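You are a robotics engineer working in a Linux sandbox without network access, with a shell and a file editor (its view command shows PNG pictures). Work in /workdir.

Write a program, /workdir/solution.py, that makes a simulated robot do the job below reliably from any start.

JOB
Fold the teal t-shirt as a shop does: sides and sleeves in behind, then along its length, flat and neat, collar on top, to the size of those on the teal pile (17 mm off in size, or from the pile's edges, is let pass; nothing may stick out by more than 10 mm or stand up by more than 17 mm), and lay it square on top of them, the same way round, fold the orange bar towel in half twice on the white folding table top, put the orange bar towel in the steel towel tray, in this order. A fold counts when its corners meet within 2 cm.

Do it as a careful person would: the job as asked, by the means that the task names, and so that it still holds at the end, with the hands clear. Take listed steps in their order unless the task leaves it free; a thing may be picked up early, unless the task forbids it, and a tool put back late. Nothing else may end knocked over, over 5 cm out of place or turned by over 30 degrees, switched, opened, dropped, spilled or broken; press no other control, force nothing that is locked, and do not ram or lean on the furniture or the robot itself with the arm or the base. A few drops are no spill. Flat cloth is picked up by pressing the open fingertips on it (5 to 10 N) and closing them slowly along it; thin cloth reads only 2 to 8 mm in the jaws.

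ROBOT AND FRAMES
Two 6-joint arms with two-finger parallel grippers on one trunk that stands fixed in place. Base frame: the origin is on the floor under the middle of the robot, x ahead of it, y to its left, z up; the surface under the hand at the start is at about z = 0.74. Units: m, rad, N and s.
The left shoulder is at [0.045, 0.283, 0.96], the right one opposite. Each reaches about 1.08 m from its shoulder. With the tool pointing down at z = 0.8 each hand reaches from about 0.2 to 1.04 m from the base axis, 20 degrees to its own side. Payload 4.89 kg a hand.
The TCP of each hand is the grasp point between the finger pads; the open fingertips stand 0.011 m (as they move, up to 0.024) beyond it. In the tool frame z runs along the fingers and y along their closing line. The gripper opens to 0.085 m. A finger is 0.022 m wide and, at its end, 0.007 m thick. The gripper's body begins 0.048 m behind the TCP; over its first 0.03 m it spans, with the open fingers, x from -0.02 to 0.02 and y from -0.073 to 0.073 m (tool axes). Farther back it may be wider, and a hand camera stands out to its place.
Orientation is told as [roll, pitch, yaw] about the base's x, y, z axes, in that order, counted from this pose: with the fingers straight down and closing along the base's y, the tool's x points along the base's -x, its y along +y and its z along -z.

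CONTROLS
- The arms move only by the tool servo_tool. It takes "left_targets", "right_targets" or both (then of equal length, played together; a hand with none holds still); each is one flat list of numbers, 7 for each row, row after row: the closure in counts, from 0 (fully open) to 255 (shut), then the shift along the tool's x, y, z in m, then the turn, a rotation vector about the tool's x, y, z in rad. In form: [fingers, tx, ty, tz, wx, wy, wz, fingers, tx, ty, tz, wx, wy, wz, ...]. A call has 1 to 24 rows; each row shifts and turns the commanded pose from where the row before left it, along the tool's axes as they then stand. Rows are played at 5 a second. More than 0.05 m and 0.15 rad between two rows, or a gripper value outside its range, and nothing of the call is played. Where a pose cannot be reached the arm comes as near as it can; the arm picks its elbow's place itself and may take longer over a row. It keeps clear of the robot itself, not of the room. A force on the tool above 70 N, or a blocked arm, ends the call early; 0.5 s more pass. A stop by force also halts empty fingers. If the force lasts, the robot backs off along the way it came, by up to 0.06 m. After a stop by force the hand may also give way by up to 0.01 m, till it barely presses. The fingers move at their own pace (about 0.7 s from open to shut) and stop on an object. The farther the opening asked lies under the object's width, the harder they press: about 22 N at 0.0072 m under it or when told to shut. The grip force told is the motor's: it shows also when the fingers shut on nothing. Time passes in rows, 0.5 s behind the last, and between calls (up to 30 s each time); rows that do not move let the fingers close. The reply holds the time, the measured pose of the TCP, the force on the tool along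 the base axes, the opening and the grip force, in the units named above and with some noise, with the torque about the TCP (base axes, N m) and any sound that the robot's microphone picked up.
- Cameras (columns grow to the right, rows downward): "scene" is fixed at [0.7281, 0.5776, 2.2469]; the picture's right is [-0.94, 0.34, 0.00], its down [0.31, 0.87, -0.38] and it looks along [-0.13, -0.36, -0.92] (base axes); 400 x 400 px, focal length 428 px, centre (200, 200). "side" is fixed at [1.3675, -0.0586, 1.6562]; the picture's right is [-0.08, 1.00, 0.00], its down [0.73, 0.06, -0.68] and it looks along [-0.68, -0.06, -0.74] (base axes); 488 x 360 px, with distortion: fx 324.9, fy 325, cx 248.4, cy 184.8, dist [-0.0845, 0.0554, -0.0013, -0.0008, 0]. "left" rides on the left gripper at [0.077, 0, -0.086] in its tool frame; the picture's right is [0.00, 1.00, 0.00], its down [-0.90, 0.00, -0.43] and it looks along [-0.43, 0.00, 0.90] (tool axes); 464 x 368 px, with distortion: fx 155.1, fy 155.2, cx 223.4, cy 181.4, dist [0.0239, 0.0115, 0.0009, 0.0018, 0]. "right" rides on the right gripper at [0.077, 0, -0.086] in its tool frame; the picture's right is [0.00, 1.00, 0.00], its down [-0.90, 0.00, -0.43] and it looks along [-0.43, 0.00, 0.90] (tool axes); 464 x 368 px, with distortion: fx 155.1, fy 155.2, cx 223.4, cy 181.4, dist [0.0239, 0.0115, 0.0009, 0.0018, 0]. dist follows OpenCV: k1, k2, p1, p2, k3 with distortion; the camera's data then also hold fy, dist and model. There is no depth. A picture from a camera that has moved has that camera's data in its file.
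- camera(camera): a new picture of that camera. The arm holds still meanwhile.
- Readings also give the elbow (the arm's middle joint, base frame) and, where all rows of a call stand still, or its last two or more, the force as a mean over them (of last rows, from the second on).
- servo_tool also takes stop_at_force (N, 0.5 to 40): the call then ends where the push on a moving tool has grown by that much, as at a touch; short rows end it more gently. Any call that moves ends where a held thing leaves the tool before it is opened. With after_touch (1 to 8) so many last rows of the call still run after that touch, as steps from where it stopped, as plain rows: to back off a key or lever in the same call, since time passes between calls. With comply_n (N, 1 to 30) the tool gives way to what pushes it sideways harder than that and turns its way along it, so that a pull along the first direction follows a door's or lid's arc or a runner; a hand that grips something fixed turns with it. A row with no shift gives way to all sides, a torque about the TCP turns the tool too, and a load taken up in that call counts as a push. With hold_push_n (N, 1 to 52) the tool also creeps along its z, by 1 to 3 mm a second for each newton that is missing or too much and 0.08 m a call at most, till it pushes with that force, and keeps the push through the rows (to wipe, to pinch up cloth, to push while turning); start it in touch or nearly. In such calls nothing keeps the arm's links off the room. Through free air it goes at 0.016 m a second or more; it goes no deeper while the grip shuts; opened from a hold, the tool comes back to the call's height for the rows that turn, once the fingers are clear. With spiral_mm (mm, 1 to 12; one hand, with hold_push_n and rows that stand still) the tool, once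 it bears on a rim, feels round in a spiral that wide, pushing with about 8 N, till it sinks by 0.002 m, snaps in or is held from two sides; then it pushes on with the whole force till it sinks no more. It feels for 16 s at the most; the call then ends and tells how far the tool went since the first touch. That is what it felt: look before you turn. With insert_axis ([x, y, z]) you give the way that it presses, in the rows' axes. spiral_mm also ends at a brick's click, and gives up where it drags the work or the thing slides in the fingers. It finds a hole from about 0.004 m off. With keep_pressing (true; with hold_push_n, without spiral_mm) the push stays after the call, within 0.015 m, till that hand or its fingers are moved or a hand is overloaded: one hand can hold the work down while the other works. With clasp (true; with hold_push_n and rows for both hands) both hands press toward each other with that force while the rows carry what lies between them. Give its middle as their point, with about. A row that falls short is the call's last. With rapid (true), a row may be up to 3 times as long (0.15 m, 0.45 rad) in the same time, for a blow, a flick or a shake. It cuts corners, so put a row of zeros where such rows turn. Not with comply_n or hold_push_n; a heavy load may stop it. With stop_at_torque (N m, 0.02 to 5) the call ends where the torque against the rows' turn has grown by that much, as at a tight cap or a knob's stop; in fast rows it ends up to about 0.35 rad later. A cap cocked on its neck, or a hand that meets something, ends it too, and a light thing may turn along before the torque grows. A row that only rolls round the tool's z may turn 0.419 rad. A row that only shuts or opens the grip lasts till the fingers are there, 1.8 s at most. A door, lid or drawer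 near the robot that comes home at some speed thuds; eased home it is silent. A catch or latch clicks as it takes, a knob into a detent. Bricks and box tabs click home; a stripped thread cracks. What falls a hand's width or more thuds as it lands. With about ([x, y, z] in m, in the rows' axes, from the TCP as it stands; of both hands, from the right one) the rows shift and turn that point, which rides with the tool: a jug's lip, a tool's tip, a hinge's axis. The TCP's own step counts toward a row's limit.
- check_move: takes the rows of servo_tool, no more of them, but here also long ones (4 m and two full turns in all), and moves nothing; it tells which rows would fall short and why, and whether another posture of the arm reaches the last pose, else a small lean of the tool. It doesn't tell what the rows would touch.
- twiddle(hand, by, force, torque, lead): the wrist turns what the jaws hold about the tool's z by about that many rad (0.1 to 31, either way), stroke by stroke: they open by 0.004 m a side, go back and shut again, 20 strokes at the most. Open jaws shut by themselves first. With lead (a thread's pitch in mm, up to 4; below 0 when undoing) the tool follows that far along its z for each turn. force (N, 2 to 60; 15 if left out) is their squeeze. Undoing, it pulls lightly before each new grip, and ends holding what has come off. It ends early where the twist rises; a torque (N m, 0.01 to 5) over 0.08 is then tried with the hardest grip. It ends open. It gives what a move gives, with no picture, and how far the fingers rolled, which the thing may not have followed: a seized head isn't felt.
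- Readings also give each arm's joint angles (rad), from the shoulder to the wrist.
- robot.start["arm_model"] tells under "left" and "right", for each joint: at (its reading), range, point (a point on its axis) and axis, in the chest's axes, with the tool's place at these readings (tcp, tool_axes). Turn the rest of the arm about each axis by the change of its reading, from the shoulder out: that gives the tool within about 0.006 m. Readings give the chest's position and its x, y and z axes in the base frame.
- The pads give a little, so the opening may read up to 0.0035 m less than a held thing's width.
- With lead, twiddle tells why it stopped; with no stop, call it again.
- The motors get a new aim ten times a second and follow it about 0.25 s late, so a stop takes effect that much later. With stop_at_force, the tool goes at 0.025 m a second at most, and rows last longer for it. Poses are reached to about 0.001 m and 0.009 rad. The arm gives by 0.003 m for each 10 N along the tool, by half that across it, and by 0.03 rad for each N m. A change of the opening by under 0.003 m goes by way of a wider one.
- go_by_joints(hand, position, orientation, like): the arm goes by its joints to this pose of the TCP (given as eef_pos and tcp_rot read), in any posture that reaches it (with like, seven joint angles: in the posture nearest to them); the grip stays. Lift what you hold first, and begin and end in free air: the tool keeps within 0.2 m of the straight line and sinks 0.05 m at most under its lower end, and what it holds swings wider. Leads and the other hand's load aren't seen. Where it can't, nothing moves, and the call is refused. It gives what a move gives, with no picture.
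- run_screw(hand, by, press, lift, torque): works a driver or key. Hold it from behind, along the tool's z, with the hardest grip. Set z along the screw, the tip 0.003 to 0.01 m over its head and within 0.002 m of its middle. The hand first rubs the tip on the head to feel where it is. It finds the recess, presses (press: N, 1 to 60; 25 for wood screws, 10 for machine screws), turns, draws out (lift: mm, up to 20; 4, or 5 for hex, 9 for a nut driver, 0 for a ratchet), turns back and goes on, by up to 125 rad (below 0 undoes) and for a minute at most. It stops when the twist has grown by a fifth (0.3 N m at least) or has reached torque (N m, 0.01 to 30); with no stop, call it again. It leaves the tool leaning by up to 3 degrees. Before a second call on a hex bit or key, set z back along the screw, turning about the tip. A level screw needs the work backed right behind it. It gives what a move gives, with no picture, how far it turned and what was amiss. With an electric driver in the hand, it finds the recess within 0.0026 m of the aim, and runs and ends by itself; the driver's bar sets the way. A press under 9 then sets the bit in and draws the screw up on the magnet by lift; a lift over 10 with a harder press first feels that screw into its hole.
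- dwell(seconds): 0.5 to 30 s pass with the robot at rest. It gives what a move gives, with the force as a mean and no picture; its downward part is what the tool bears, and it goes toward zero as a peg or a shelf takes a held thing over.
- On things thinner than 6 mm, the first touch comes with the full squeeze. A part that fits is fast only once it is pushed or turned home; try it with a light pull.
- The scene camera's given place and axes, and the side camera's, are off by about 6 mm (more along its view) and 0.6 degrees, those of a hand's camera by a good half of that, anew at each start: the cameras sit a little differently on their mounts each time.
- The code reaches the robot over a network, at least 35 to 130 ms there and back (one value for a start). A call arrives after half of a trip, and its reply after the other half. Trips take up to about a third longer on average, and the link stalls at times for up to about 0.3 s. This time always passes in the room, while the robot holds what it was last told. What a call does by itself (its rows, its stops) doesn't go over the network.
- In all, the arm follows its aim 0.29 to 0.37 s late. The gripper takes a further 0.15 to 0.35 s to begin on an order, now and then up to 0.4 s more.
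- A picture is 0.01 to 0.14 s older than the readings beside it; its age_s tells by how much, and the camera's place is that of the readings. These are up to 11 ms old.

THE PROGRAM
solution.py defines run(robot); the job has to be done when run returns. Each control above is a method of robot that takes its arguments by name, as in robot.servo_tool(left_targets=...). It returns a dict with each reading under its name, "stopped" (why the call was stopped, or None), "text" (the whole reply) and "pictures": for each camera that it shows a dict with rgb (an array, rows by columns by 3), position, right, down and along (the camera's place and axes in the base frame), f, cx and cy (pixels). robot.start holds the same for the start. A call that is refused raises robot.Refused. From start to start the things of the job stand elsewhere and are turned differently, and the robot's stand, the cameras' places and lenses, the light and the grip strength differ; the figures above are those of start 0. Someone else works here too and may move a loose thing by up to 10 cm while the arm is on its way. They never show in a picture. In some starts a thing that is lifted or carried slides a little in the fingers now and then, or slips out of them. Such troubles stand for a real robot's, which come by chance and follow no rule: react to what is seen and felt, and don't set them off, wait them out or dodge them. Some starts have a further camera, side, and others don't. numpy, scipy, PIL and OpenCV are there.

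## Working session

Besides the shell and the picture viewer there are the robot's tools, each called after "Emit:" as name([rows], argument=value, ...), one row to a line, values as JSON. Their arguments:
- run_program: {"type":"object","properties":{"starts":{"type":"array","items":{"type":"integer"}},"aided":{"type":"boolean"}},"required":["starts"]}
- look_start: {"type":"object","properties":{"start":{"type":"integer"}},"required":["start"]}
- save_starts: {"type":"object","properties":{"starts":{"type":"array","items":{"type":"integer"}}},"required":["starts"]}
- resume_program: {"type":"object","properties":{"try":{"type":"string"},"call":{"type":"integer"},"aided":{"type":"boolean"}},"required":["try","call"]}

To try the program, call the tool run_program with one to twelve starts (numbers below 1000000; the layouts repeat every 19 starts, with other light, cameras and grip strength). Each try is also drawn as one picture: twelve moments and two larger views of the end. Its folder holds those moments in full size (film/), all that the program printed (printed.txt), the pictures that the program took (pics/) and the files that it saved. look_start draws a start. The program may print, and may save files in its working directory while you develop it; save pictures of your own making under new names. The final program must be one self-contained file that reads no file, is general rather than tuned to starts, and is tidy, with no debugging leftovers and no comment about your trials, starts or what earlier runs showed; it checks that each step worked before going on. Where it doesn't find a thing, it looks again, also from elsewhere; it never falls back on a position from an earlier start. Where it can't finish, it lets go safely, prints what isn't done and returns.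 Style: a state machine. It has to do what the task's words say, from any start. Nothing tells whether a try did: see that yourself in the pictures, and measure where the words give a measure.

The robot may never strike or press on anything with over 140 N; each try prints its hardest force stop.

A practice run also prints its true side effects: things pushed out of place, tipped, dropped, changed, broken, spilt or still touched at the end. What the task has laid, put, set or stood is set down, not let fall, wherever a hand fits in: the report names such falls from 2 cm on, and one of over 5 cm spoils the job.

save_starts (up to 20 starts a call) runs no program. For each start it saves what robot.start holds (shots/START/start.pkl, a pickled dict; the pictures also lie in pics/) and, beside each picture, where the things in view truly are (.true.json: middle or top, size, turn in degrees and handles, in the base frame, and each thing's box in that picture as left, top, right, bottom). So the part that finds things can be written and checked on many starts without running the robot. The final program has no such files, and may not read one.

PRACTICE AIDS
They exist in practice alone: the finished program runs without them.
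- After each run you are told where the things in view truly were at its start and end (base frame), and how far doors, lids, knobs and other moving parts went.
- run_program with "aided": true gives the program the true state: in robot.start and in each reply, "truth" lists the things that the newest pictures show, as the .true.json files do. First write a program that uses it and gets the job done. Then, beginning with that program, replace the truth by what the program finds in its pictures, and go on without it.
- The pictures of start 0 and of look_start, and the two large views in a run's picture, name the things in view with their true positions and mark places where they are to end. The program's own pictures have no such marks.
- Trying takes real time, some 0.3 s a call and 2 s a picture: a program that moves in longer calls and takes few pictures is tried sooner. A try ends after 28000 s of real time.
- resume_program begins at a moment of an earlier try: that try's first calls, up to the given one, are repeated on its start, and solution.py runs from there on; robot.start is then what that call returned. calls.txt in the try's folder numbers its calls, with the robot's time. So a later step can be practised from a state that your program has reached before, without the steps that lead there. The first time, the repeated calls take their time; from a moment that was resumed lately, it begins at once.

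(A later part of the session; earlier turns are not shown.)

View /workdir/dev/o.png

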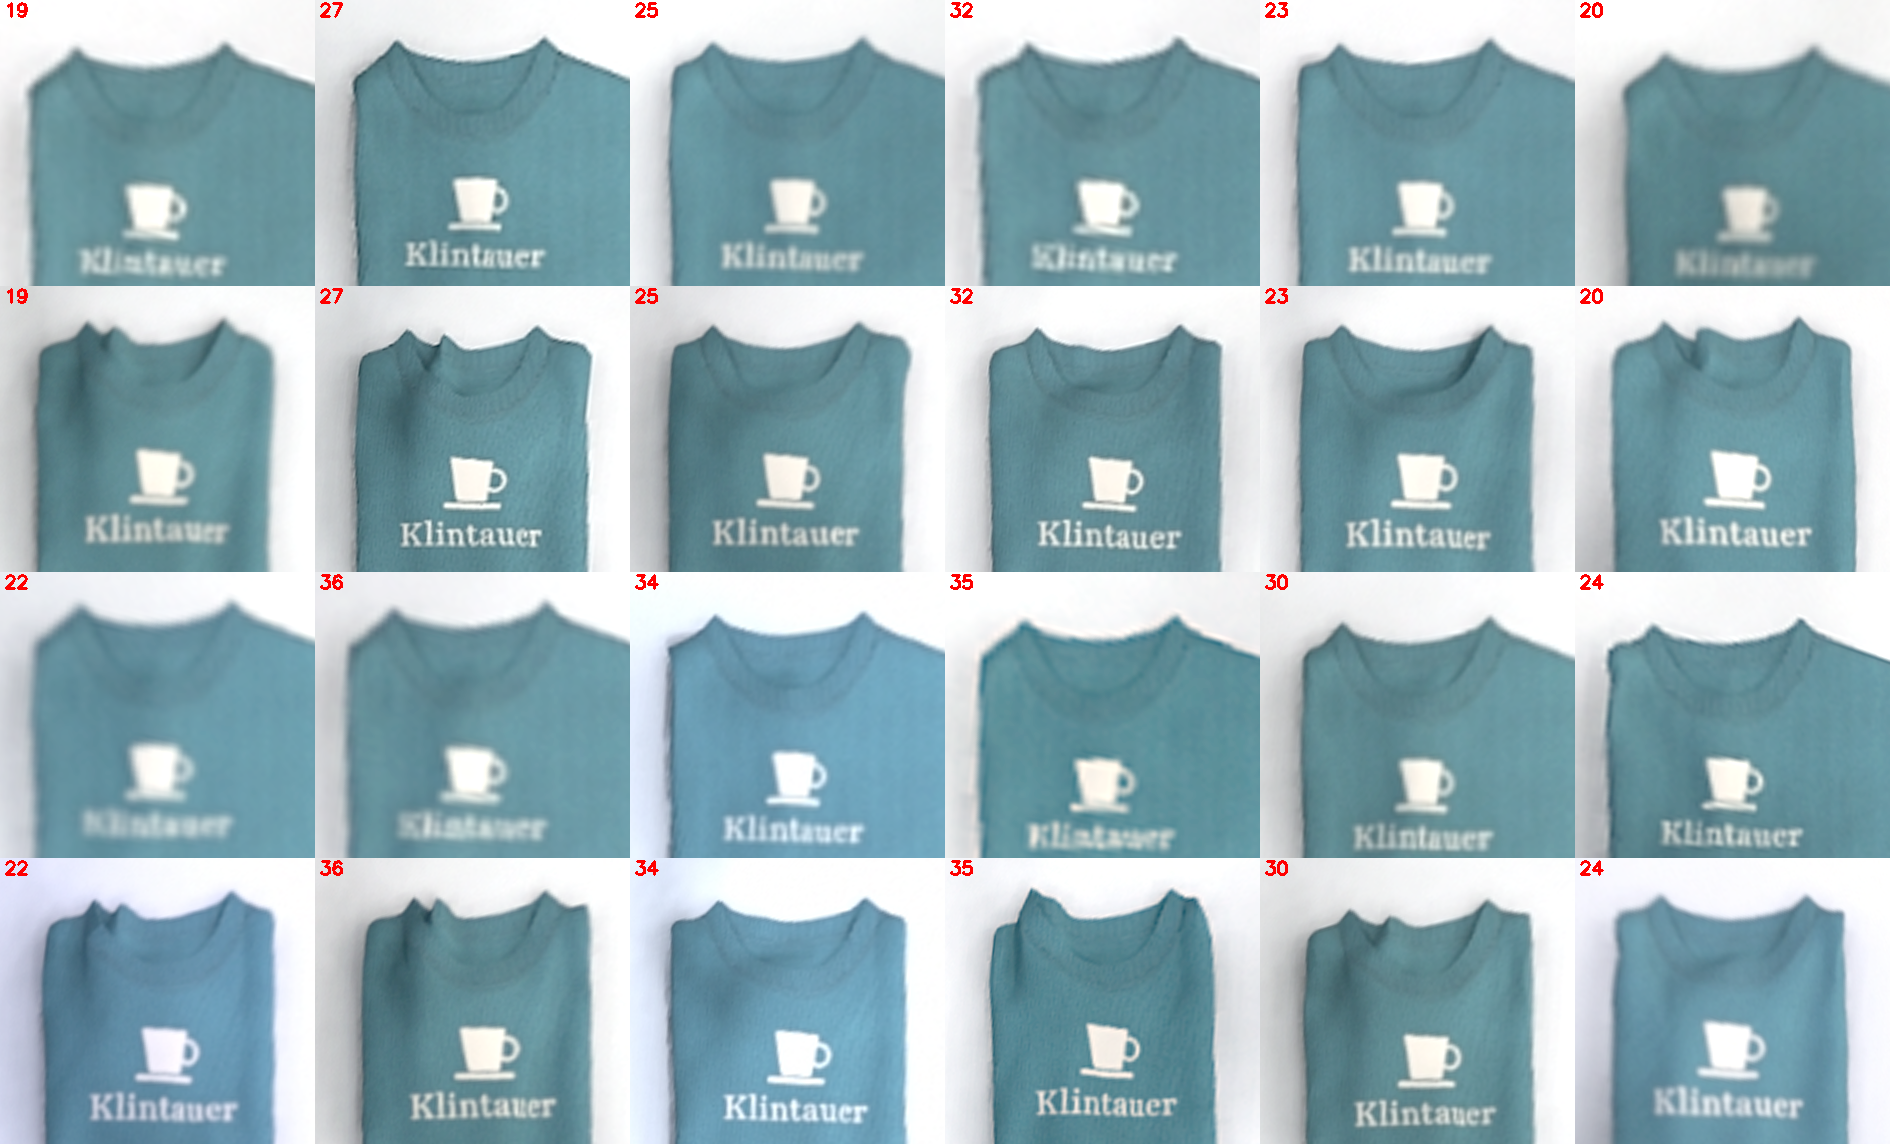

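```bash
cd /workdir; ls; ls dev; wc -l dev/motion.py dev/vision.py dev/job.py; cat dev/job.py
```

```text
dev
log.txt
pics
runs
shots
solution.py
start0
all_sc.png
all_sd.png
at.py
build.py
cs.py
dry.py
dry4.py
dryall.sh
dryall4.sh
e1.py
e2.py
e3.py
e4.py
e5.py
e6.py
e7.py
job.py
job_v1.py
kin.py
lay.py
lg.sh
lib0.py
lib1.py
log.py
m.png
m2.png
mock.py
mont.py
motion.py
motion_v1.py
o.png
o0.png
o1.png
p1.py
p2.py
p3.py
sk.py
st.sh
t1.py
t2.py
t3.py
t4.py
t5.py
t6.py
tag.py
tmpl.py
tw.py
util.py
v1.py
v2.py
v3.py
v4.py
v4.txt
v5.py
v6.py
v7.py
vision.py
vision_old.py
vision_v1.py
vw.py
vw_old.py
x1.py
x2.py
x3.py
x4.py
  277 dev/motion.py
  208 dev/vision.py
  574 dev/job.py
 1059 total


class Eyes:
    """Looks at the table with the hand cameras."""

    def __init__(self, arms):
        self.arms, self.overviews, self.last_cloth = arms, 0, None

    def overview(self):
        """The whole table, each time from other places."""
        x = (0.65, 0.57, 0.72)[self.overviews % 3]
        self.overviews += 1
        pictures = []
        for y in (0.45, 0.15):
            self.arms.go({hand: [pose((x, y * SIDE[hand]), 1.18, -SIDE[hand] * np.pi / 2, OPEN)] for hand in HANDS})
            pictures += [self.arms.picture(hand) for hand in HANDS]
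        self.arms.park()
        return TopView(pictures, (0.65, 0), np.array([0.47, 0.82]), 0.755, 0.004)

    def views(self, centre, z, height, half=0.34, pixel=0.001):
        """Two views with the hand turned by half a turn between them, so that the camera's mounting error cancels."""
        hand, views = hand_for(centre), []
        self.arms.park([other(hand)])
        for yaw in sorted((-np.pi / 2, np.pi / 2), key=lambda yaw: abs(yaw - self.arms.at[hand][YAW])):
            goal = pose(centre + direction(yaw) * (0.077 - 0.13 * height), z + height - 0.11, yaw, OPEN)
            while goal[0] > 0.5 and posture(hand, goal[None, :3], tool_axes(goal[None]))[1] < 0.02:
                goal[0] -= 0.01
            self.arms.go({hand: [self.arms.raised(hand), goal]})
            views.append(TopView([self.arms.picture(hand)], centre, half, z, pixel))
        return views

    def cloth(self, centre, colour, z, height, apart=None):
        """The outline of the cloth near centre, leaving out what lies in the polygon apart."""
        for _ in range(3):
            blobs = [min(view.blobs(colour, apart), key=lambda blob: np.linalg.norm(blob.centre - centre), default=None)
                     for view in self.views(centre, z, height)]
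            if not all(blobs):
                break
            centre = np.mean([blob.centre for blob in blobs], axis=0)
            if all(blob.whole for blob in blobs):
                points = np.vstack([blob.points[::3] - blob.centre + centre for blob in blobs])
                self.last_cloth = points, colour, apart
                return points
            height = min(height + 0.12, 0.56)
        raise Trouble(f"the {colour} cloth is not in view")

    def cloth_shift(self, hands):
        """How far the edges that the hands now see lie from the outline of the cloth that was looked at last."""
        points, colour, apart = self.last_cloth
        view = TopView([self.arms.picture(hand) for hand in hands], points.mean(0), 0.4, TABLE + 0.005, 0.002)
        edge = [point for blob in view.blobs(colour, apart) for point in blob.edge]
        return np.percentile(cKDTree(points).query(edge)[0], 70) if edge else np.inf

    def pile(self, near):
        one, two = (view.fit_pile(near.headings(6)) for view in self.views(near.origin, PILE_TOP - 0.01, 0.29, 0.27, 0.002))
        if not (one and two and one.agrees(two, 0.025)):
            raise Trouble("the pile is not in view")
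        return one.halfway(two)

    def tray(self, near):
        one, two = (view.find_tray(near.headings(3)) for view in self.views(near.origin, RIM_TOP - 0.005, 0.3, 0.27, 0.002))
        if not (one and two and one.agrees(two, 0.025)):
            raise Trouble("the tray is not in view")
        return one.halfway(two)

    def glance_at_pile(self, hand, near):
        """The pile as seen past the shirt that hangs from the hand, from its fold end and its sides."""
        blobs = TopView([self.arms.picture(hand)], near.origin, 0.27, PILE_TOP - 0.01, 0.002, blind=50).blobs("teal")
        edge = largest(blobs).edge if blobs else []
        if len(edge) < 60:
            return None
        local = near.to_local(edge)
        fit = Fit(edge, 1.04 * PILE_SHAPE, near.angle, near.point(local[:, 0].min() + PILE_SIZE[0] / 2, local[:, 1].mean()))
        return fit if fit.typical < 0.005 else None

    def glance_at_tray(self, hand, near):
        return TopView([self.arms.picture(hand)], near.origin, 0.27, RIM_TOP - 0.005, 0.002).find_tray(near.headings(3))


class Bite(NamedTuple):
    """How to pinch: the opening, the cloth's thickness under the fingers, the push, and what the jaws should then read."""
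    opening: float
    thickness: float
    push: float
    least: float
    most: float


def along_path(spots, way, path):
    """Goals for shut hands, from their spots through a path of (shift along way, height over the table)."""
    return {hand: [pose(xy + shift * way, TABLE + z, yaw, 0) for shift, z in path] for hand, (xy, yaw) in spots.items()}


class Fingers:
    """What the hands do with cloth."""

    def __init__(self, arms):
        self.arms, self.taken, self.way = arms, {}, None

    def hover(self, spots, opening, way, lean=0.0):
        """Brings the open hands over their spots, each a point and a yaw; way points from the cloth's bulk to them."""
        self.taken, self.way = spots, way
        self.arms.go({hand: [self.arms.raised(hand), pose(xy, HOVER, yaw, opening, lean * way),
                             pose(xy, TABLE + 0.03, yaw, opening, lean * way, firm=1)] for hand, (xy, yaw) in spots.items()})

    def lower(self, hands, z):
        self.arms.go({hand: [self.arms.changed(hand, (z - self.arms.at[hand][2]) * UP)] for hand in hands}, step=0.011)

    def rub(self, openings, push, drift):
        """Moves the fingertips slowly along the cloth to new openings; the hand drifts by that share of a finger's way."""
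        rows = {}
        for hand, opening in openings.items():
            start = self.arms.at[hand][WIDTH]
            widths = [start] * 2 + list(np.linspace(start, opening, 7)) + [opening]
            shifts = [drift * (start - width) / 2 + (0.0004 * (row % 2), 0) for row, width in enumerate(widths)]
            rows[hand] = [self.arms.at[hand]] + [self.arms.changed(hand, np.append(shift, 0), width)
                                                 for shift, width in zip(shifts, widths)]
        self.arms.play(rows, hold_push_n=push)

    def set_openings(self, *openings):
        self.arms.play({hand: [self.arms.at[hand]] + [self.arms.changed(hand, width=row[hand]) for row in openings]
                        for hand in openings[0]})

    def shut(self, hands, bite):
        """Shuts the fingers; those that stop on loose cloth before they squeeze it bite again."""
        self.set_openings(dict.fromkeys(hands, 0))
        for _ in range(2):
            loose = [hand for hand in hands if self.arms.squeeze(hand) < 14 or self.arms.width(hand) > bite.most]
            if loose:
                self.set_openings({hand: self.arms.width(hand) + 0.004 for hand in loose}, dict.fromkeys(loose, 0))

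    def pinch(self, hands, bite, drift=0.0):
        """Pinches up the cloth; a hand that gets too little tries wider, one that gets a wad spreads it and tries narrower."""
        above, drift = {hand: self.arms.at[hand].copy() for hand in hands}, drift * self.way
        for _ in range(3):
            self.lower(hands, TABLE + bite.thickness)
            self.rub(dict.fromkeys(hands, 0.016), bite.push, drift)
            self.shut(hands, bite)
            hands = [hand for hand in hands if not bite.least <= self.arms.width(hand) <= bite.most]
            if not hands:
                return
            wads = [hand for hand in hands if self.arms.width(hand) > bite.most]
            self.set_openings(dict.fromkeys(hands, 0.016))
            if wads:
                self.rub({hand: above[hand][WIDTH] + 0.008 for hand in wads}, bite.push / 2, drift)
            for hand in hands:
                above[hand][WIDTH] += -0.006 if hand in wads else 0.008
            self.arms.go({hand: [self.arms.changed(hand, 0.004 * UP), self.arms.changed(hand, 0.025 * UP), above[hand]]
                          for hand in hands})
        raise Trouble("the fingers get no good hold of the cloth")

    def carry(self, goals, step=0.033, most_lean=0.9):
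        """Moves with cloth in the hands and makes sure that it is still there."""
        self.arms.go(goals, step, most_lean)
        if any(self.arms.width(hand) < 0.001 for hand in goals):
            raise Trouble("the cloth slipped out")

    def let_go(self, hands, width, drift=(0, 0)):
        self.set_openings(dict.fromkeys(hands, width))
        goals = {}
        for hand in hands:
            out = np.append(drift, 0) - 0.035 * tool_axes(self.arms.at[hand])[:, 2]
            goals[hand] = [self.arms.changed(hand, out), self.arms.changed(hand, out + 0.06 * UP)]
        self.arms.go(goals, step=0.025)

    def put_back(self):
        """Lays what hangs from the hands back on the table, trailing behind them, and lets go."""
        hands, goals = [hand for hand in HANDS if self.arms.at[hand][WIDTH] < 0.02], {}
        for hand in hands:
            (xy, yaw), here = self.taken[hand], self.arms.at[hand]
            drop = here[2] - TABLE - 0.03
            if drop > 0.1 or (drop > 0.02 and np.linalg.norm(here[:2] - xy) < 0.15):
                goals[hand] = [pose(xy - drop / 2 * self.way, here[2], yaw, 0), pose(xy + drop / 2 * self.way, TABLE + 0.03, yaw, 0)]
        if goals:
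            with suppress(Trouble):
                self.arms.go(goals, 0.033)
        if hands:
            self.let_go(hands, 0.025)

    def share_out(self, points, way, path):
        """Gives each hand the point that suits the two arms best, and from there the path of (shift along way, height)."""
        yaw, options = closing_yaw(way), []
        for hands in (HANDS, HANDS[::-1]):
            spots = {hand: (xy, yaw) for hand, xy in zip(hands, points)}
            goals = along_path(spots, way, path)
            down = Plan(self.arms.at, {hand: [pose(xy, HOVER, yaw, 0), pose(xy, TABLE, yaw, 0, firm=1)]
                                       for hand, xy in zip(hands, points)})
            travel = sum(np.linalg.norm(xy - self.arms.at[hand][:2]) for hand, xy in zip(hands, points))
            options.append((down.cost + Plan(down.end(), goals, 0.033).cost + 1e-3 * travel, spots, goals))
        return min(options, key=lambda option: option[0])[1:]

    def pat(self, hand, points, yaw, z):
        """Presses the open fingertips down to the height z at each point in turn."""
        z -= OPEN_TIP_RISE
        self.arms.go({hand: [self.arms.raised(hand), pose(points[0], HOVER, yaw, OPEN)]})
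        self.arms.go({hand: [pose(xy, z + above, yaw, OPEN, firm=1) for xy in points
                             for above in (0.045, 0.045, 0.012, 0.003, 0, 0, 0.045)]})


SIDE_GRIPS = (0.04, 0.385)
FIRST_CREASE = (0.084, 0.083)
FIRST_LIFT = 0.105
STRIP_WIDTH = 0.165
WAIST = 0.216
WAIST_GRIPS = (0.045, -0.055)
EARLY = 0.08
PEEL = 0.0
CARRY = 0.033
PRE_TURN = 14.5
MOST_LEAN = 0.7
SIDE_BITE = Bite(0.038, 0.002, 6, 0.0024, 0.007)
WAIST_BITE = Bite(0.05, 0.005, 6, 0.0045, 0.0105)
PACKET_BITE = Bite(0.056, 0.012, 4, 0.0045, 0.014)
TOWEL_BITE = Bite(0.045, 0.002, 6, 0.0012, 0.005)
HALF_TOWEL_BITE = Bite(0.05, 0.003, 5, 0.002, 0.006)
RIDGE_BITE = Bite(0.05, 0.012, 4, 0.003, 0.0075)
QUARTER_TOWEL_BITE = Bite(0.052, 0.007, 4, 0.003, 0.0075)
PATS = [(0.013, -0.03), (0.013, -0.01), (0.013, 0.01), (0.013, 0.03), (0.038, 0.023), (0.038, 0), (0.038, -0.023),
        (0.07, -0.03), (0.07, 0.03), (0.095, 0), (0.115, 0.03), (0.115, -0.03),
        (0.14, 0), (0.16, -0.03), (0.16, 0.03), (0.19, 0.03), (0.19, -0.03)]
MOST_VISITS = 9
MOST_RECOVERIES = 4
SHIRT_SLACK = 0.017
CORNER_SLACK = 0.02


def waist_spots(shirt, along, near):
    """Each hand's point and yaw on a line across the shirt."""
    side = SIDE[near] * np.sign(shirt.across[1])
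    return {hand: (shirt.point(along, side * across), closing_yaw(shirt.along, -SIDE[hand] * np.pi / 2))
            for hand, across in zip((near, other(near)), WAIST_GRIPS)}


class Slope:
    """The line down which the hanging shirt is laid on the pile, collar end first.

    Where the far hand cannot reach its foot, that hand lets go early; if that is not enough, the slope ends short
    and the near hand draws the shirt on.
    """

    def __init__(self, pile, near):
        self.pile, self.near = pile, near
        for miss in np.arange(0, 0.25, 0.01):
            self.early, self.short = min(miss, EARLY), max(0, miss - EARLY)
            poses = self.poses(self.early, self.short)
            if Plan(poses, {hand: [poses[hand]] * 4 for hand in HANDS}, most_lean=MOST_LEAN).shortfall() < 0.002:
                return
        raise Trouble("the pile is out of reach")

    def poses(self, back, short):
        """Both hands, so far back from the foot of a slope that ends so far short."""
        foot = waist_spots(self.pile, 0.032 - PILE_SIZE[0] / 2, self.near)[self.near][0]
        across = self.pile.to_local(foot)[1]
        grip = Place(foot - short * unit(foot - self.pile.origin), self.pile.angle + PRE_TURN * short * across)
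        z = PILE_TOP + 0.035 + max(back / 4, 1.025 * back - 0.0155)
        spots = waist_spots(Place(grip.point(0, -across), grip.angle), back, self.near)
        return {hand: pose(xy, z, yaw, 0) for hand, (xy, yaw) in spots.items()}


class State(Enum):
    FIND_THINGS = auto()
    INSPECT_SHIRT = auto()
    FOLD_FIRST_SIDE = auto()
    FOLD_SECOND_SIDE = auto()
    LIFT_STRIP = auto()
    LIFT_PACKET = auto()
    LAY_SHIRT = auto()
    INSPECT_STACK = auto()
    PAT_STACK = auto()
    INSPECT_TOWEL = auto()
    SLIDE_TOWEL = auto()
    FOLD_TOWEL_ONCE = auto()
    FOLD_TOWEL_TWICE = auto()
    LIFT_TOWEL = auto()
    LAY_TOWEL = auto()
    INSPECT_TRAY = auto()
    RECOVER = auto()
    DONE = auto()


class Job:
    """The state machine: each state is the method of its name, and returns the next state."""

    def __init__(self, robot):
        self.arms, self.refused = Arms(robot), robot.Refused
        self.eyes, self.fingers = Eyes(self.arms), Fingers(self.arms)
        self.pile = self.tray = self.shirt = self.stack = self.towel = self.near = self.far = None
        self.look_at = self.look_height = self.towel_at = None
        self.folded_side, self.crease = 0, np.array([-1.0, 0.0])
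        self.shirt_laid = self.patted = self.towel_laid = False
        self.undone = {"shirt": "the shirt is not folded and on the pile", "folds": "the towel is not folded twice",
                       "tray": "the towel is not in the tray"}
        self.towel_begun = False

    def work(self):
< truncated 5 characters >   state, visits = State.FIND_THINGS, Counter()
        while state is not State.DONE and visits[state] < (MOST_RECOVERIES if state is State.RECOVER else MOST_VISITS):
            visits[state] += 1
            try:
                state = getattr(self, state.name.lower())()
            except (Trouble, self.refused) as trouble:
                print(f"{state.name}: {trouble}")
                state = State.RECOVER
        for step in (self.fingers.put_back, self.arms.park):
            with suppress(Trouble, self.refused):
                step()
        print("Not done: " + "; ".join(self.undone.values()) if self.undone else "Done.")

    def recover(self):
        self.fingers.put_back()
        self.arms.park()
        return State.FIND_THINGS

    def find_things(self):
        """Finds on the whole table what is still needed, and tells where to go on."""
        view = self.eyes.overview()
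        self.tray = view.find_tray(np.radians(np.arange(-90, 90, 4)))
        towels = view.blobs("orange")
        if not self.shirt_laid:
            self.pile = view.find_pile(np.radians(np.arange(-90, 90, 9)))
        if not (self.pile and self.tray and towels):
            raise Trouble("the pile, the tray or the towel is not in view")
        self.near = hand_for(self.pile.origin)
        self.far, self.towel_at = other(self.near), largest(towels).centre
        if self.towel_laid and np.linalg.norm(self.towel_at - self.tray.origin) < 0.15:
            return State.INSPECT_TRAY
        if self.towel_begun:
            return self.look(State.INSPECT_TOWEL, self.towel_at, 0.38)
        shirts = [blob for blob in view.blobs("teal", self.round_pile()) if blob.area > 0.02]
        if shirts:
            return self.look(State.INSPECT_SHIRT, largest(shirts).centre, 0.52)
        if not self.shirt_laid:
            raise Trouble("the shirt is not in view")
        return State.INSPECT_STACK

    def look(self, state, centre, height):
        """Goes on to an inspection that looks at centre from that height."""
        self.look_at, self.look_height = centre, height
        return state

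    def round_pile(self):
        return self.pile.to_base(box_shape(PILE_SIZE + 0.035))

    def inspect_shirt(self):
        """Tells from the outline how far the shirt is folded."""
        points = self.eyes.cloth(self.look_at, "teal", TABLE + 0.005, self.look_height, self.round_pile())
        angles = [self.shirt.angle] if self.shirt else np.arange(4) * np.pi / 2
        stages = [(State.FOLD_FIRST_SIDE, 0, shirt_shape(FLAT_SIDE, FLAT_SIDE)),
                  (State.FOLD_SECOND_SIDE, 1, shirt_shape(FOLDED_SIDE, FLAT_SIDE)),
                  (State.FOLD_SECOND_SIDE, -1, shirt_shape(FLAT_SIDE, FOLDED_SIDE)),
                  (State.LIFT_STRIP, 0, shirt_shape(FOLDED_SIDE, FOLDED_SIDE)), (State.LIFT_PACKET, 0, 1.04 * PILE_SHAPE)]
        fits = [best_fit(points, shape, angles) for _, _, shape in stages]
        best = int(np.argmin([fit.error for fit in fits]))
        if fits[best].error > 0.014:
            raise Trouble("the shirt lies in no known shape")
        self.shirt, (state, self.folded_side, _) = fits[best], stages[best]
        return state

    def approach(self, spots, opening, way, lean=0.0):
        """Goes to the spots and makes sure that the cloth is still there."""
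        self.fingers.hover(spots, opening, way, lean)
        if self.eyes.cloth_shift(spots) > 0.014:
            raise Trouble("the cloth is no longer where it was")

    def fold_under(self, points, way, path, bite):
        """Lifts the cloth at two points of the crease till the flap hangs, and lays it down over the flap."""
        self.arms.park()
        spots, goals = self.fingers.share_out(points, way, path)
        self.approach(spots, bite.opening, way)
        self.fingers.pinch(HANDS, bite)
        self.fingers.carry(goals)
        self.fingers.let_go(HANDS, 0.02, 0.01 * way)

    def fold_first_side(self):
        """The lift is so low that the sleeve's tip doubles back and cannot stick out on the other side."""
        side = -np.sign(self.shirt.across @ (self.pile.origin - self.shirt.origin))
        points = [self.shirt.point(along, side * across) for along, across in zip(SIDE_GRIPS, FIRST_CREASE)]
        path = [(-0.02, 0.07), (-0.07, FIRST_LIFT), (FIRST_LIFT - 0.1, 0.035), (FIRST_LIFT - 0.07, 0.03)]
        self.fold_under(points, side * self.shirt.across, path, SIDE_BITE)
        return self.look(State.INSPECT_SHIRT, self.shirt.point(0.22, side * 0.03), 0.42)

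    def fold_second_side(self):
        """Swings the second crease up about the first one, which stays where it is."""
        side, ridge = self.folded_side, SIDE_BITE.opening / 2
        edge = self.shirt.edge(1, side * FOLDED_SIDE[0][1], (0.03, 0.4))
        points = [self.shirt.point(along, edge(along) - side * STRIP_WIDTH) for along in SIDE_GRIPS]
        path = [(STRIP_WIDTH - ridge) * direction(angle) - (STRIP_WIDTH, 0) for angle in np.radians([22, 45, 68, 90])]
        path += [(-ridge - 0.02, 0.033), (-ridge + 0.002, 0.03)]
        self.fold_under(points, -side * self.shirt.across, path, SIDE_BITE)
        return self.look(State.INSPECT_SHIRT, self.shirt.point(0.22, 0), 0.3)

    def aim_at_pile(self):
        self.pile = self.eyes.pile(self.pile)
        self.arms.park()
        if self.pile.along @ self.shirt.along < 0:
            raise Trouble("the shirt lies the other way round than the pile")

    def lift_strip(self):
        """Lifts the shirt by its waist, so that it hangs in half."""
        self.aim_at_pile()
        spots = waist_spots(self.shirt, WAIST, self.near)
        self.approach(spots, WAIST_BITE.opening, -self.shirt.along)
        self.fingers.pinch(HANDS, WAIST_BITE)
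        self.fingers.carry(along_path(spots, self.shirt.along, [(PEEL, 0.22), (PEEL, 0.29)]), CARRY)
        return State.LAY_SHIRT

    def lift_packet(self):
        """Takes up a shirt that was put back folded, by its last crease."""
        self.aim_at_pile()
        spots = waist_spots(self.shirt, 0.018 - PILE_SIZE[0] / 2, self.near)
        self.approach(spots, PACKET_BITE.opening, -self.shirt.along)
        self.fingers.pinch(HANDS, PACKET_BITE, drift=-1)
        self.fingers.carry(along_path(spots, self.shirt.along, [(0.02, 0.06), (0.1, 0.29)]), CARRY)
        return State.LAY_SHIRT

    def lay_shirt(self):
        """Brings the shirt to the pile, makes sure that the pile is still there, and lays the shirt on it."""
        slope, near, far = Slope(self.pile, self.near), self.near, self.far
        early, short = slope.early, slope.short
        top = slope.poses(0.225, short)
        for back in (0, 0.06):
            self.fingers.carry({hand: [top[hand] + pose(back * self.pile.along, 0, 0, 0)] for hand in HANDS}, CARRY)
            seen = self.eyes.glance_at_pile(near, self.pile)
            if seen:
                break
        if not seen:
            raise Trouble("the pile is no longer in view")
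        if not seen.agrees(self.pile, 0.022):
            self.pile = seen
            return State.LAY_SHIRT
        if back:
            self.fingers.carry({hand: [top[hand]] for hand in HANDS}, CARRY)
        self.fingers.carry({hand: [slope.poses(back, short)[hand] for back in (max(early, 0.02), early)] for hand in HANDS},
                           0.025, MOST_LEAN + 0.05)
        self.shirt_laid, self.patted = True, False
        if early:
            self.fingers.let_go([far], 0.025)
            self.arms.go({far: [self.arms.changed(far, (-0.1, 0.15 * SIDE[far], 0.03))]})
            self.fingers.carry({near: [slope.poses(*at)[near] for at in ((min(early, 0.02), short), (0, short), (0, 0))]}, 0.015)
        self.fingers.let_go([near] if early else HANDS, 0.025, -0.01 * self.pile.along)
        return State.INSPECT_STACK

    def inspect_stack(self):
        """Measures the shirt against the pile's edges."""
        self.stack = self.pile.to_local(self.eyes.cloth(self.pile.origin, "teal", PILE_TOP + 0.016, 0.28))
        low, high = np.percentile(self.stack, (1, 99), axis=0)
        off = np.abs([low + PILE_SIZE / 2, high - PILE_SIZE / 2, high - low - PILE_SIZE]).max()
        if off > 0.06:
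            raise Trouble("the shirt does not lie on the pile")
        if not self.patted:
            return State.PAT_STACK
        self.tick("shirt", off <= SHIRT_SLACK, f"the shirt lies {1000 * off:.0f} mm off the pile's size or edges")
        self.towel_begun = True
        return self.look(State.INSPECT_TOWEL, self.towel_at, 0.38)

    def tick(self, step, good, flaw):
        self.undone[step] = flaw
        if good:
            del self.undone[step]

    def pat_stack(self):
        """Pats the shirt flat, from its last crease to its collar."""
        along, across = self.stack.T
        end = np.percentile(along, 5)
        sides = across[np.abs(along - end - 0.04) < 0.02]
        crease = Place(self.pile.point(end, (sides.min() + sides.max()) / 2), self.pile.angle)
        self.fingers.pat(self.near, crease.to_base(np.array(PATS)), closing_yaw(crease.across), PILE_TOP + 0.005)
        self.patted = True
        return State.INSPECT_STACK

    def inspect_towel(self):
        """Tells from the outline how far the towel is folded."""
        points = self.eyes.cloth(self.look_at, "orange", TABLE + 0.003, self.look_height)
        stages = [(State.FOLD_TOWEL_ONCE, (1, 1)), (State.FOLD_TOWEL_TWICE, (1, 0.5)), (State.LIFT_TOWEL, (0.5, 0.5))]
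        fits = [best_fit(points, box_shape(TOWEL_SIZE * share), np.radians([0, 45, 90, -45])) for _, share in stages]
        best = int(np.argmin([fit.error for fit in fits]))
        self.towel, state = fits[best], stages[best][0]
        if self.towel.error > 0.014:
            raise Trouble("the towel lies in no known shape")
        if state is State.FOLD_TOWEL_ONCE and np.linalg.norm(self.towel.origin - self.folding_place()) > 0.05:
            return State.SLIDE_TOWEL
        if state is State.LIFT_TOWEL:
            self.tick("folds", self.towel.worst < CORNER_SLACK, "the towel's corners do not meet")
        return state

    def folding_place(self):
        return np.array([0.63, 0.08 * SIDE[self.far]])

    def slide_towel(self):
        """Draws the flat towel over the table to where both hands reach it."""
        hand, shift = hand_for(self.towel.origin), self.folding_place() - self.towel.origin
        self.approach({hand: (self.towel.origin + 0.105 * unit(shift), closing_yaw(leftward(shift)))}, OPEN, unit(shift))
        self.fingers.lower([hand], TABLE - 0.007)
        self.arms.play({hand: [self.arms.at[hand]] * 6}, hold_push_n=4)
        self.arms.go({hand: [self.arms.changed(hand, np.append(shift, 0))]}, step=0.025, hold_push_n=4)
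        return self.look(State.INSPECT_TOWEL, self.folding_place(), 0.38)

    def fold_towel_once(self):
        way = self.towel.across * np.sign(self.towel.across[1]) * SIDE[self.near]
        path = [(0, 0.08), (-0.06, 0.145), (0.06, 0.04), (0.09, 0.03)]
        self.fold_under([self.towel.point(along, 0) for along in (-0.145, 0.145)], way, path, TOWEL_BITE)
        return self.look(State.INSPECT_TOWEL, self.towel.origin + 0.035 * way, 0.28)

    def fold_towel_twice(self):
        """One hand pinches both layers at the first crease and raises a ridge across the middle, which the other takes."""
        self.arms.park()
        towel, near, far = self.towel, self.near, self.far
        self.crease = way = -towel.along * np.sign(towel.along[0])
        first_crease = towel.across * np.sign(towel.across[1]) * SIDE[near]
        spots = {hand: (towel.origin + first_crease * across, closing_yaw(way, -SIDE[hand] * np.pi / 2))
                 for hand, across in ((near, TOWEL_SIZE[1] / 4 - 0.01), (far, 0.02 - TOWEL_SIZE[1] / 4))}
        self.approach(spots, HALF_TOWEL_BITE.opening, way)
        self.fingers.pinch([near], HALF_TOWEL_BITE)
        self.fingers.carry({near: [self.arms.changed(near, 0.02 * UP)]}, 0.011)
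        self.fingers.lower([far], TABLE + RIDGE_BITE.thickness)
        self.fingers.shut([far], RIDGE_BITE)
        if not RIDGE_BITE.least <= self.arms.width(far) <= RIDGE_BITE.most:
            raise Trouble("the second hand does not hold both layers")
        self.fingers.carry(along_path(spots, way, [(0, 0.06), (0, 0.1), (-0.07, 0.185), (0.08, 0.04), (0.11, 0.03)]))
        self.fingers.let_go(HANDS, 0.025, 0.01 * way)
        return self.look(State.INSPECT_TOWEL, towel.origin + 0.05 * way, 0.25)

    def lift_towel(self):
        """Takes the towel by its last crease, so that it hangs folded."""
        hand, towel = self.near, self.towel
        self.tray = self.eyes.tray(self.tray)
        self.crease = way = towel.along * np.sign(towel.along @ self.crease)
        spots = {hand: (towel.origin + way * (TOWEL_SIZE[0] / 4 - 0.014), closing_yaw(way, SIDE[hand] * np.pi / 2))}
        self.approach(spots, QUARTER_TOWEL_BITE.opening, way, lean=0.1)
        self.fingers.pinch([hand], QUARTER_TOWEL_BITE, drift=-1)
        self.fingers.carry(along_path(spots, -way, [(0.018, 0.045), (0.038, 0.08), (0.078, 0.19)]), 0.025)
        return State.LAY_TOWEL

    def lay_towel(self):
        """Brings the towel to the tray, makes sure that the tray is still there, and lays the towel in, loose end first."""
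        hand, tray = self.near, self.tray
        yaw, turn = self.fingers.taken[hand][1], wrap(tray.angle - self.towel.angle, np.pi)
        if abs(yaw + turn) > 2.3:
            turn -= np.pi * np.sign(turn)
        way = turning(turn) @ self.crease

        def over(shift, z):
            return pose(tray.origin + shift * way, TABLE + z, yaw + turn, 0)

        for shift, z in ((-0.14, 0.19), (-0.03, 0.27)):
            self.fingers.carry({hand: [over(shift, z)]})
            seen = self.eyes.glance_at_tray(hand, tray)
            if seen:
                break
        if not seen:
            raise Trouble("the tray is no longer in view")
        if not seen.agrees(tray, 0.016):
            self.tray = seen
            return State.LAY_TOWEL
        path = [(-0.14, 0.19), (-0.14, 0.145), (-0.08, 0.135), (0.03, 0.04), (0.055, 0.025)]
        self.fingers.carry({hand: [over(shift, z) for shift, z in path]}, 0.025)
        self.towel_laid, self.crease = True, way
        self.fingers.let_go([hand], 0.035)
        return State.INSPECT_TRAY

    def inspect_tray(self):
        """Makes sure that the towel lies inside the rim, still folded."""
        self.tray = tray = self.eyes.tray(self.tray)
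        points = self.eyes.cloth(tray.origin, "orange", TABLE + 0.008, 0.25)
        towel = best_fit(points, box_shape(TOWEL_SIZE / 2), tray.angle + np.radians([0, 45, 90, -45]))
        inside = (np.abs(tray.to_local(points)) < TRAY_RIM / 2).all()
        self.tick("tray", inside, "the towel lies over the tray's rim")
        if towel.worst > CORNER_SLACK:
            self.undone["folds"] = "the towel's corners do not meet"
        return State.DONE


def run(robot):
    Job(robot).work()
```

```bash
cd /workdir; cat dev/motion.py
```

```text
from collections import Counter
from contextlib import suppress
from enum import Enum, auto
from typing import NamedTuple

import cv2
import numpy as np
from scipy.optimize import least_squares
from scipy.spatial import cKDTree
from scipy.spatial.transform import Rotation

HANDS = ("left", "right")
SIDE = {"left": 1.0, "right": -1.0}
UP = np.array([0.0, 0.0, 1.0])
TOOL_DOWN = np.diag([-1.0, 1.0, -1.0])
TABLE = 0.74
HOVER = 0.87
TIP = 0.024
OPEN_TIP_RISE = 0.013
OPEN = 0.085
RADII = np.array([0.055, 0.06, 0.04, 0.042, 0.042, 0.042, 0.03, 0.028, 0.012])
CLEARANCE = np.where(np.minimum.outer(np.arange(9), np.arange(9)) >= 4, 0.036, 0.05)
YAW, LEAN, WIDTH, FIRM = 3, slice(4, 6), 6, 7


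def unit(v):
    return v / np.maximum(np.linalg.norm(v, axis=-1, keepdims=True), 1e-9)


def heading(v):
    return float(np.arctan2(v[1], v[0]))


def direction(angle):
    return np.array([np.cos(angle), np.sin(angle)])


def leftward(v):
    return np.array([-v[1], v[0]])


def wrap(angle, period=2 * np.pi):
    return (angle + period / 2) % period - period / 2


def other(hand):
    return HANDS[hand == "left"]


def hand_for(xy):
    return HANDS[int(xy[1] < 0)]


def closing_yaw(line, near=0.0):
    """The yaw nearest to near at which the fingers close along line."""
    return near + wrap(heading(line) - np.pi / 2 - near, np.pi)


def pose(xy, z, yaw, width, lean=(0.0, 0.0), firm=0.0):
    """Fingertips, yaw, the wrist's lean (rad, toward x and y), opening, and how firmly to keep that lean."""
    return np.array([xy[0], xy[1], z, yaw, lean[0], lean[1], width, firm], float)


def tilting(lean):
    return Rotation.from_rotvec(np.cross(UP, np.insert(lean, 2, 0.0, axis=-1)))


def tool_axes(poses):
    return (tilting(poses[..., LEAN]) * Rotation.from_rotvec(poses[..., YAW, None] * UP)).as_matrix() @ TOOL_DOWN


def posture(hand, tip, axes):
    """Capsules round an arm's links, its spare reach, and how near its wrist is to locking."""
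    base = np.array([0.06, 0.42 * SIDE[hand], 0.96])
    upper, fore = 0.425, 0.392
    tx, ty, tz = axes[..., 0], axes[..., 1], axes[..., 2]
    wrist = tip - 0.266 * tz
    d = wrist - base
    swing = np.arctan2(d[:, 1], d[:, 0]) + SIDE[hand] * np.arcsin(np.minimum(0.134 / np.hypot(d[:, 0], d[:, 1]), 1))
    ahead = np.stack([np.cos(swing), np.sin(swing), 0 * swing], -1)
    inward = SIDE[hand] * np.cross(ahead, UP)
    link = unit(SIDE[hand] * np.cross(inward, tz))
    end = wrist - 0.1 * link
    out, high = ((end - base) * ahead).sum(-1), end[:, 2] - base[2]
    span = np.hypot(out, high)
    rise = np.arctan2(high, out) + np.arccos(np.clip((span ** 2 + upper ** 2 - fore ** 2) / (2 * span * upper), -1, 1))
    elbow = base + upper * (np.cos(rise)[:, None] * ahead + np.sin(rise)[:, None] * UP)
    knuckle = tip - 0.1 * tz
    links = [(base + 0.138 * inward, elbow + 0.138 * inward), (elbow + 0.02 * inward, elbow + 0.15 * inward),
             (elbow + 0.007 * inward, end - 0.127 * inward), (end - 0.147 * inward, end), (end - 0.02 * link, wrist),
             (wrist - 0.025 * tz, tip - 0.11 * tz), (knuckle - 0.04 * ty, knuckle + 0.04 * ty),
             (tip - 0.12 * tz, tip - 0.115 * tz + 0.077 * tx), (knuckle, tip - 0.012 * tz)]
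    spare = np.minimum(upper + fore - span, span - 0.22)
    return np.stack([np.stack(ends, 1) for ends in links], 1), spare, np.abs((inward * tz).sum(-1))


def gaps(one, two):
    """Distances between all capsules of two arms, row by row."""
    p, u = one[:, :, None, 0], one[:, :, None, 1] - one[:, :, None, 0]
    q, v = two[:, None, :, 0], two[:, None, :, 1] - two[:, None, :, 0]
    w = p - q
    a, b, c, d, e = (u * u).sum(-1), (u * v).sum(-1), (v * v).sum(-1), (u * w).sum(-1), (v * w).sum(-1)
    s = np.clip((b * e - c * d) / np.maximum(a * c - b * b, 1e-12), 0, 1)
    t = np.clip((b * s + e) / c, 0, 1)
    s = np.clip((b * t - d) / a, 0, 1)
    return np.linalg.norm(w + s[..., None] * u - t[..., None] * v, axis=-1) - RADII[:, None] - RADII


def shortfalls(paths, most_lean):
    """Row by row, by how many metres the arms miss their reach, their clearances and the allowed lean."""
    misses, capsules = [], []
    for hand in HANDS:
        path = paths[hand]
        arm, spare, locking = posture(hand, path[:, :3], tool_axes(path))
        lowest = (arm[:, 5:8, :, 2].min(-1) - RADII[5:8]).min(-1)
        misses += [0.014 - spare, 0.1 * (locking - 0.92), path[:, 2] + 0.005 - lowest,
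                   0.2 * (np.linalg.norm(path[:, LEAN], axis=1) - most_lean)]
        capsules.append(arm)
    misses.append(np.linalg.norm(np.maximum(CLEARANCE - gaps(*capsules), 0), axis=(1, 2)))
    return np.maximum(np.stack(misses, 1), 0)


def most_turn(a, b):
    """An upper bound on the angle through which the tool turns between two poses."""
    return np.linalg.norm(b[3:6] - a[3:6]) * np.sqrt(1 + max(np.linalg.norm(a[LEAN]), np.linalg.norm(b[LEAN])) / 2)


def interpolate(start, goals, step):
    """Both hands' poses row by row through their goals; a hand with fewer goals waits."""
    paths = {hand: [start[hand]] for hand in HANDS}
    for k in range(max(map(len, goals.values()))):
        legs = {}
        for hand in HANDS:
            here = paths[hand][-1]
            legs[hand] = (here, goals[hand][k] if k < len(goals.get(hand, ())) else here)
        rows = max(max(np.linalg.norm(b[:3] - a[:3]) / step, most_turn(a, b) / 0.145, 1) for a, b in legs.values())
        for hand, (a, b) in legs.items():
            paths[hand] += list(np.linspace(a, b, int(np.ceil(rows - 1e-6)) + 1)[1:])
    return {hand: np.array(path) for hand, path in paths.items()}


class Plan:
    """A move through goals in which the wrists lean just enough to reach and to keep clear of each other."""

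    def __init__(self, start, goals, step=0.045, most_lean=0.9):
        self.hands, self.most_lean = list(goals), most_lean
        self.paths = self.wished = interpolate(start, goals, step)
        self.cost = 0.0
        if self.shortfall() > 0:
            rows = len(self.wished["left"]) - 1
            self.shape = (rows, len(self.hands), 2)
            fit = least_squares(self.strain, np.zeros(np.prod(self.shape)), self.slopes, max_nfev=40, ftol=1e-3)
            self.paths, self.cost = self.leaned(fit.x), fit.cost
        self.feasible = self.shortfall() < 0.004

    def shortfall(self):
        return shortfalls(self.paths, self.most_lean)[1:].max()

    def leaned(self, x):
        paths = {hand: path.copy() for hand, path in self.wished.items()}
        for i, hand in enumerate(self.hands):
            paths[hand][1:, LEAN] += x.reshape(self.shape)[:, i]
        return paths

    def row_strain(self, x):
        parts = [400 * shortfalls(self.leaned(x), self.most_lean)[1:]]
        for i, hand in enumerate(self.hands):
            extra, wished = x.reshape(self.shape)[:, i], self.wished[hand][1:]
            along_jaws = (extra * direction(wished[:, YAW] + np.pi / 2).T).sum(1)
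            parts += [extra * (1 + 7 * wished[:, FIRM, None] ** 3), (60 * wished[:, FIRM] ** 3 * along_jaws)[:, None]]
        return np.hstack(parts)

    def strain(self, x):
        return np.concatenate([self.row_strain(x).ravel(), 4 * np.diff(x.reshape(self.shape), axis=0, prepend=0).ravel()])

    def slopes(self, x):
        rows, width = self.shape[0], 2 * self.shape[1]
        here = self.row_strain(x)
        slopes = np.zeros((rows, here.shape[1], rows, width))
        for k in range(width):
            nudged = x.copy()
            nudged[k::width] += 1e-5
            slopes[np.arange(rows), :, np.arange(rows), k] = (self.row_strain(nudged) - here) / 1e-5
        return np.vstack([slopes.reshape(here.size, x.size), 4 * (np.eye(x.size) - np.eye(x.size, k=-width))])

    def end(self):
        return {hand: path[-1] for hand, path in self.paths.items()}


class Trouble(Exception):
    """A step did not go as planned."""


class Arms:
    """Keeps the commanded pose of both hands and turns paths into servo rows."""

    def __init__(self, robot):
        self.robot, self.reply, self.at = robot, robot.start, {}
        for hand in HANDS:
            self.at[hand] = pose((0, 0), 0, 0, 0 if self.reply[hand + "_grip_force"] > 5 else self.width(hand))
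            self.at[hand] = self.measured(hand)

    def width(self, hand):
        return self.reply[hand + "_grip_width"]

    def squeeze(self, hand):
        return self.reply[hand + "_grip_force"]

    def push(self, hand):
        return self.reply[hand + "_wrist_force"][2]

    def measured(self, hand):
        axes = Rotation.from_euler("xyz", self.reply[hand + "_tcp_rot"]).as_matrix() @ TOOL_DOWN
        tip = np.array(self.reply[hand + "_eef_pos"]) + TIP * axes[:, 2]
        lean = -unit(axes[:2, 2]) * np.arccos(np.clip(-axes[2, 2], -1, 1))
        yaw = heading(-(tilting(lean).inv().as_matrix() @ axes)[:, 0])
        return pose(tip, tip[2], yaw, self.at[hand][WIDTH], lean)

    def play(self, paths, **options):
        """Plays paths that begin at the commanded pose; returns whether they were played to the end."""
        fine = interpolate(self.at, {hand: list(path[1:]) for hand, path in paths.items()}, 0.046)
        rows = {}
        for hand in paths:
            axes = tool_axes(fine[hand])
            back = axes[:-1].transpose(0, 2, 1)
            shifts = (back @ np.diff(fine[hand][:, :3] - TIP * axes[..., 2], axis=0)[..., None])[..., 0]
            closure = np.clip(255 * (1 - fine[hand][1:, WIDTH] / OPEN), 0, 255)
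            rows[hand] = np.column_stack([closure, shifts, Rotation.from_matrix(back @ axes[1:]).as_rotvec()]).round(6)
        count = len(fine["left"]) - 1
        for first in range(0, count, 24):
            targets = {hand + "_targets": rows[hand][first:first + 24].ravel().tolist() for hand in paths}
            self.reply = self.robot.servo_tool(**targets, **options)
            cut_short = bool(self.reply["stopped"]) or "out of reach" in self.reply["text"]
            for hand in paths:
                self.at[hand] = fine[hand][min(first + 24, count)].copy()
                if cut_short:
                    self.at[hand] = self.measured(hand)
                elif "hold_push_n" in options:
                    self.at[hand][2] = self.measured(hand)[2] - 0.0003 * max(self.push(hand), 0)
            if cut_short:
                return False
        return True

    def go(self, goals, step=0.045, most_lean=0.9, **options):
        """Moves through the goals; open hands go on when cloth that they merely brushed is told to have left them."""
        for _ in range(3):
            plan = Plan(self.at, goals, step, most_lean)
            if not plan.feasible:
                raise Trouble("a move is out of reach")
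            if self.play({hand: plan.paths[hand] for hand in goals}, **options):
                return
            if "left the tool" not in (self.reply["stopped"] or "") or any(self.at[hand][WIDTH] == 0 for hand in goals):
                break
        raise Trouble(self.reply["stopped"] or "a move fell short")

    def changed(self, hand, by=(0, 0, 0), width=None):
        """The hand's commanded pose, shifted or with another opening."""
        new = self.at[hand].copy()
        new[:3] += by
        new[WIDTH] = new[WIDTH] if width is None else width
        return new

    def raised(self, hand):
        """The hand's commanded pose, lifted clear of all that lies on the table."""
        return self.changed(hand, UP * max(0, HOVER - self.at[hand][2]))

    def picture(self, camera):
        self.reply = {**self.reply, **self.robot.camera(camera=camera)}
        return self.reply["pictures"][camera]

    def dwell(self, seconds=0.5):
        self.reply = self.robot.dwell(seconds=seconds)

    def park(self, hands=HANDS):
        goals = {hand: [self.raised(hand), pose((0.45, 0.5 * SIDE[hand]), 1.02, 0, OPEN)] for hand in hands}
        if any(np.abs(goals[hand][1] - self.at[hand]).max() > 0.01 for hand in hands):
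            self.go(goals)
```

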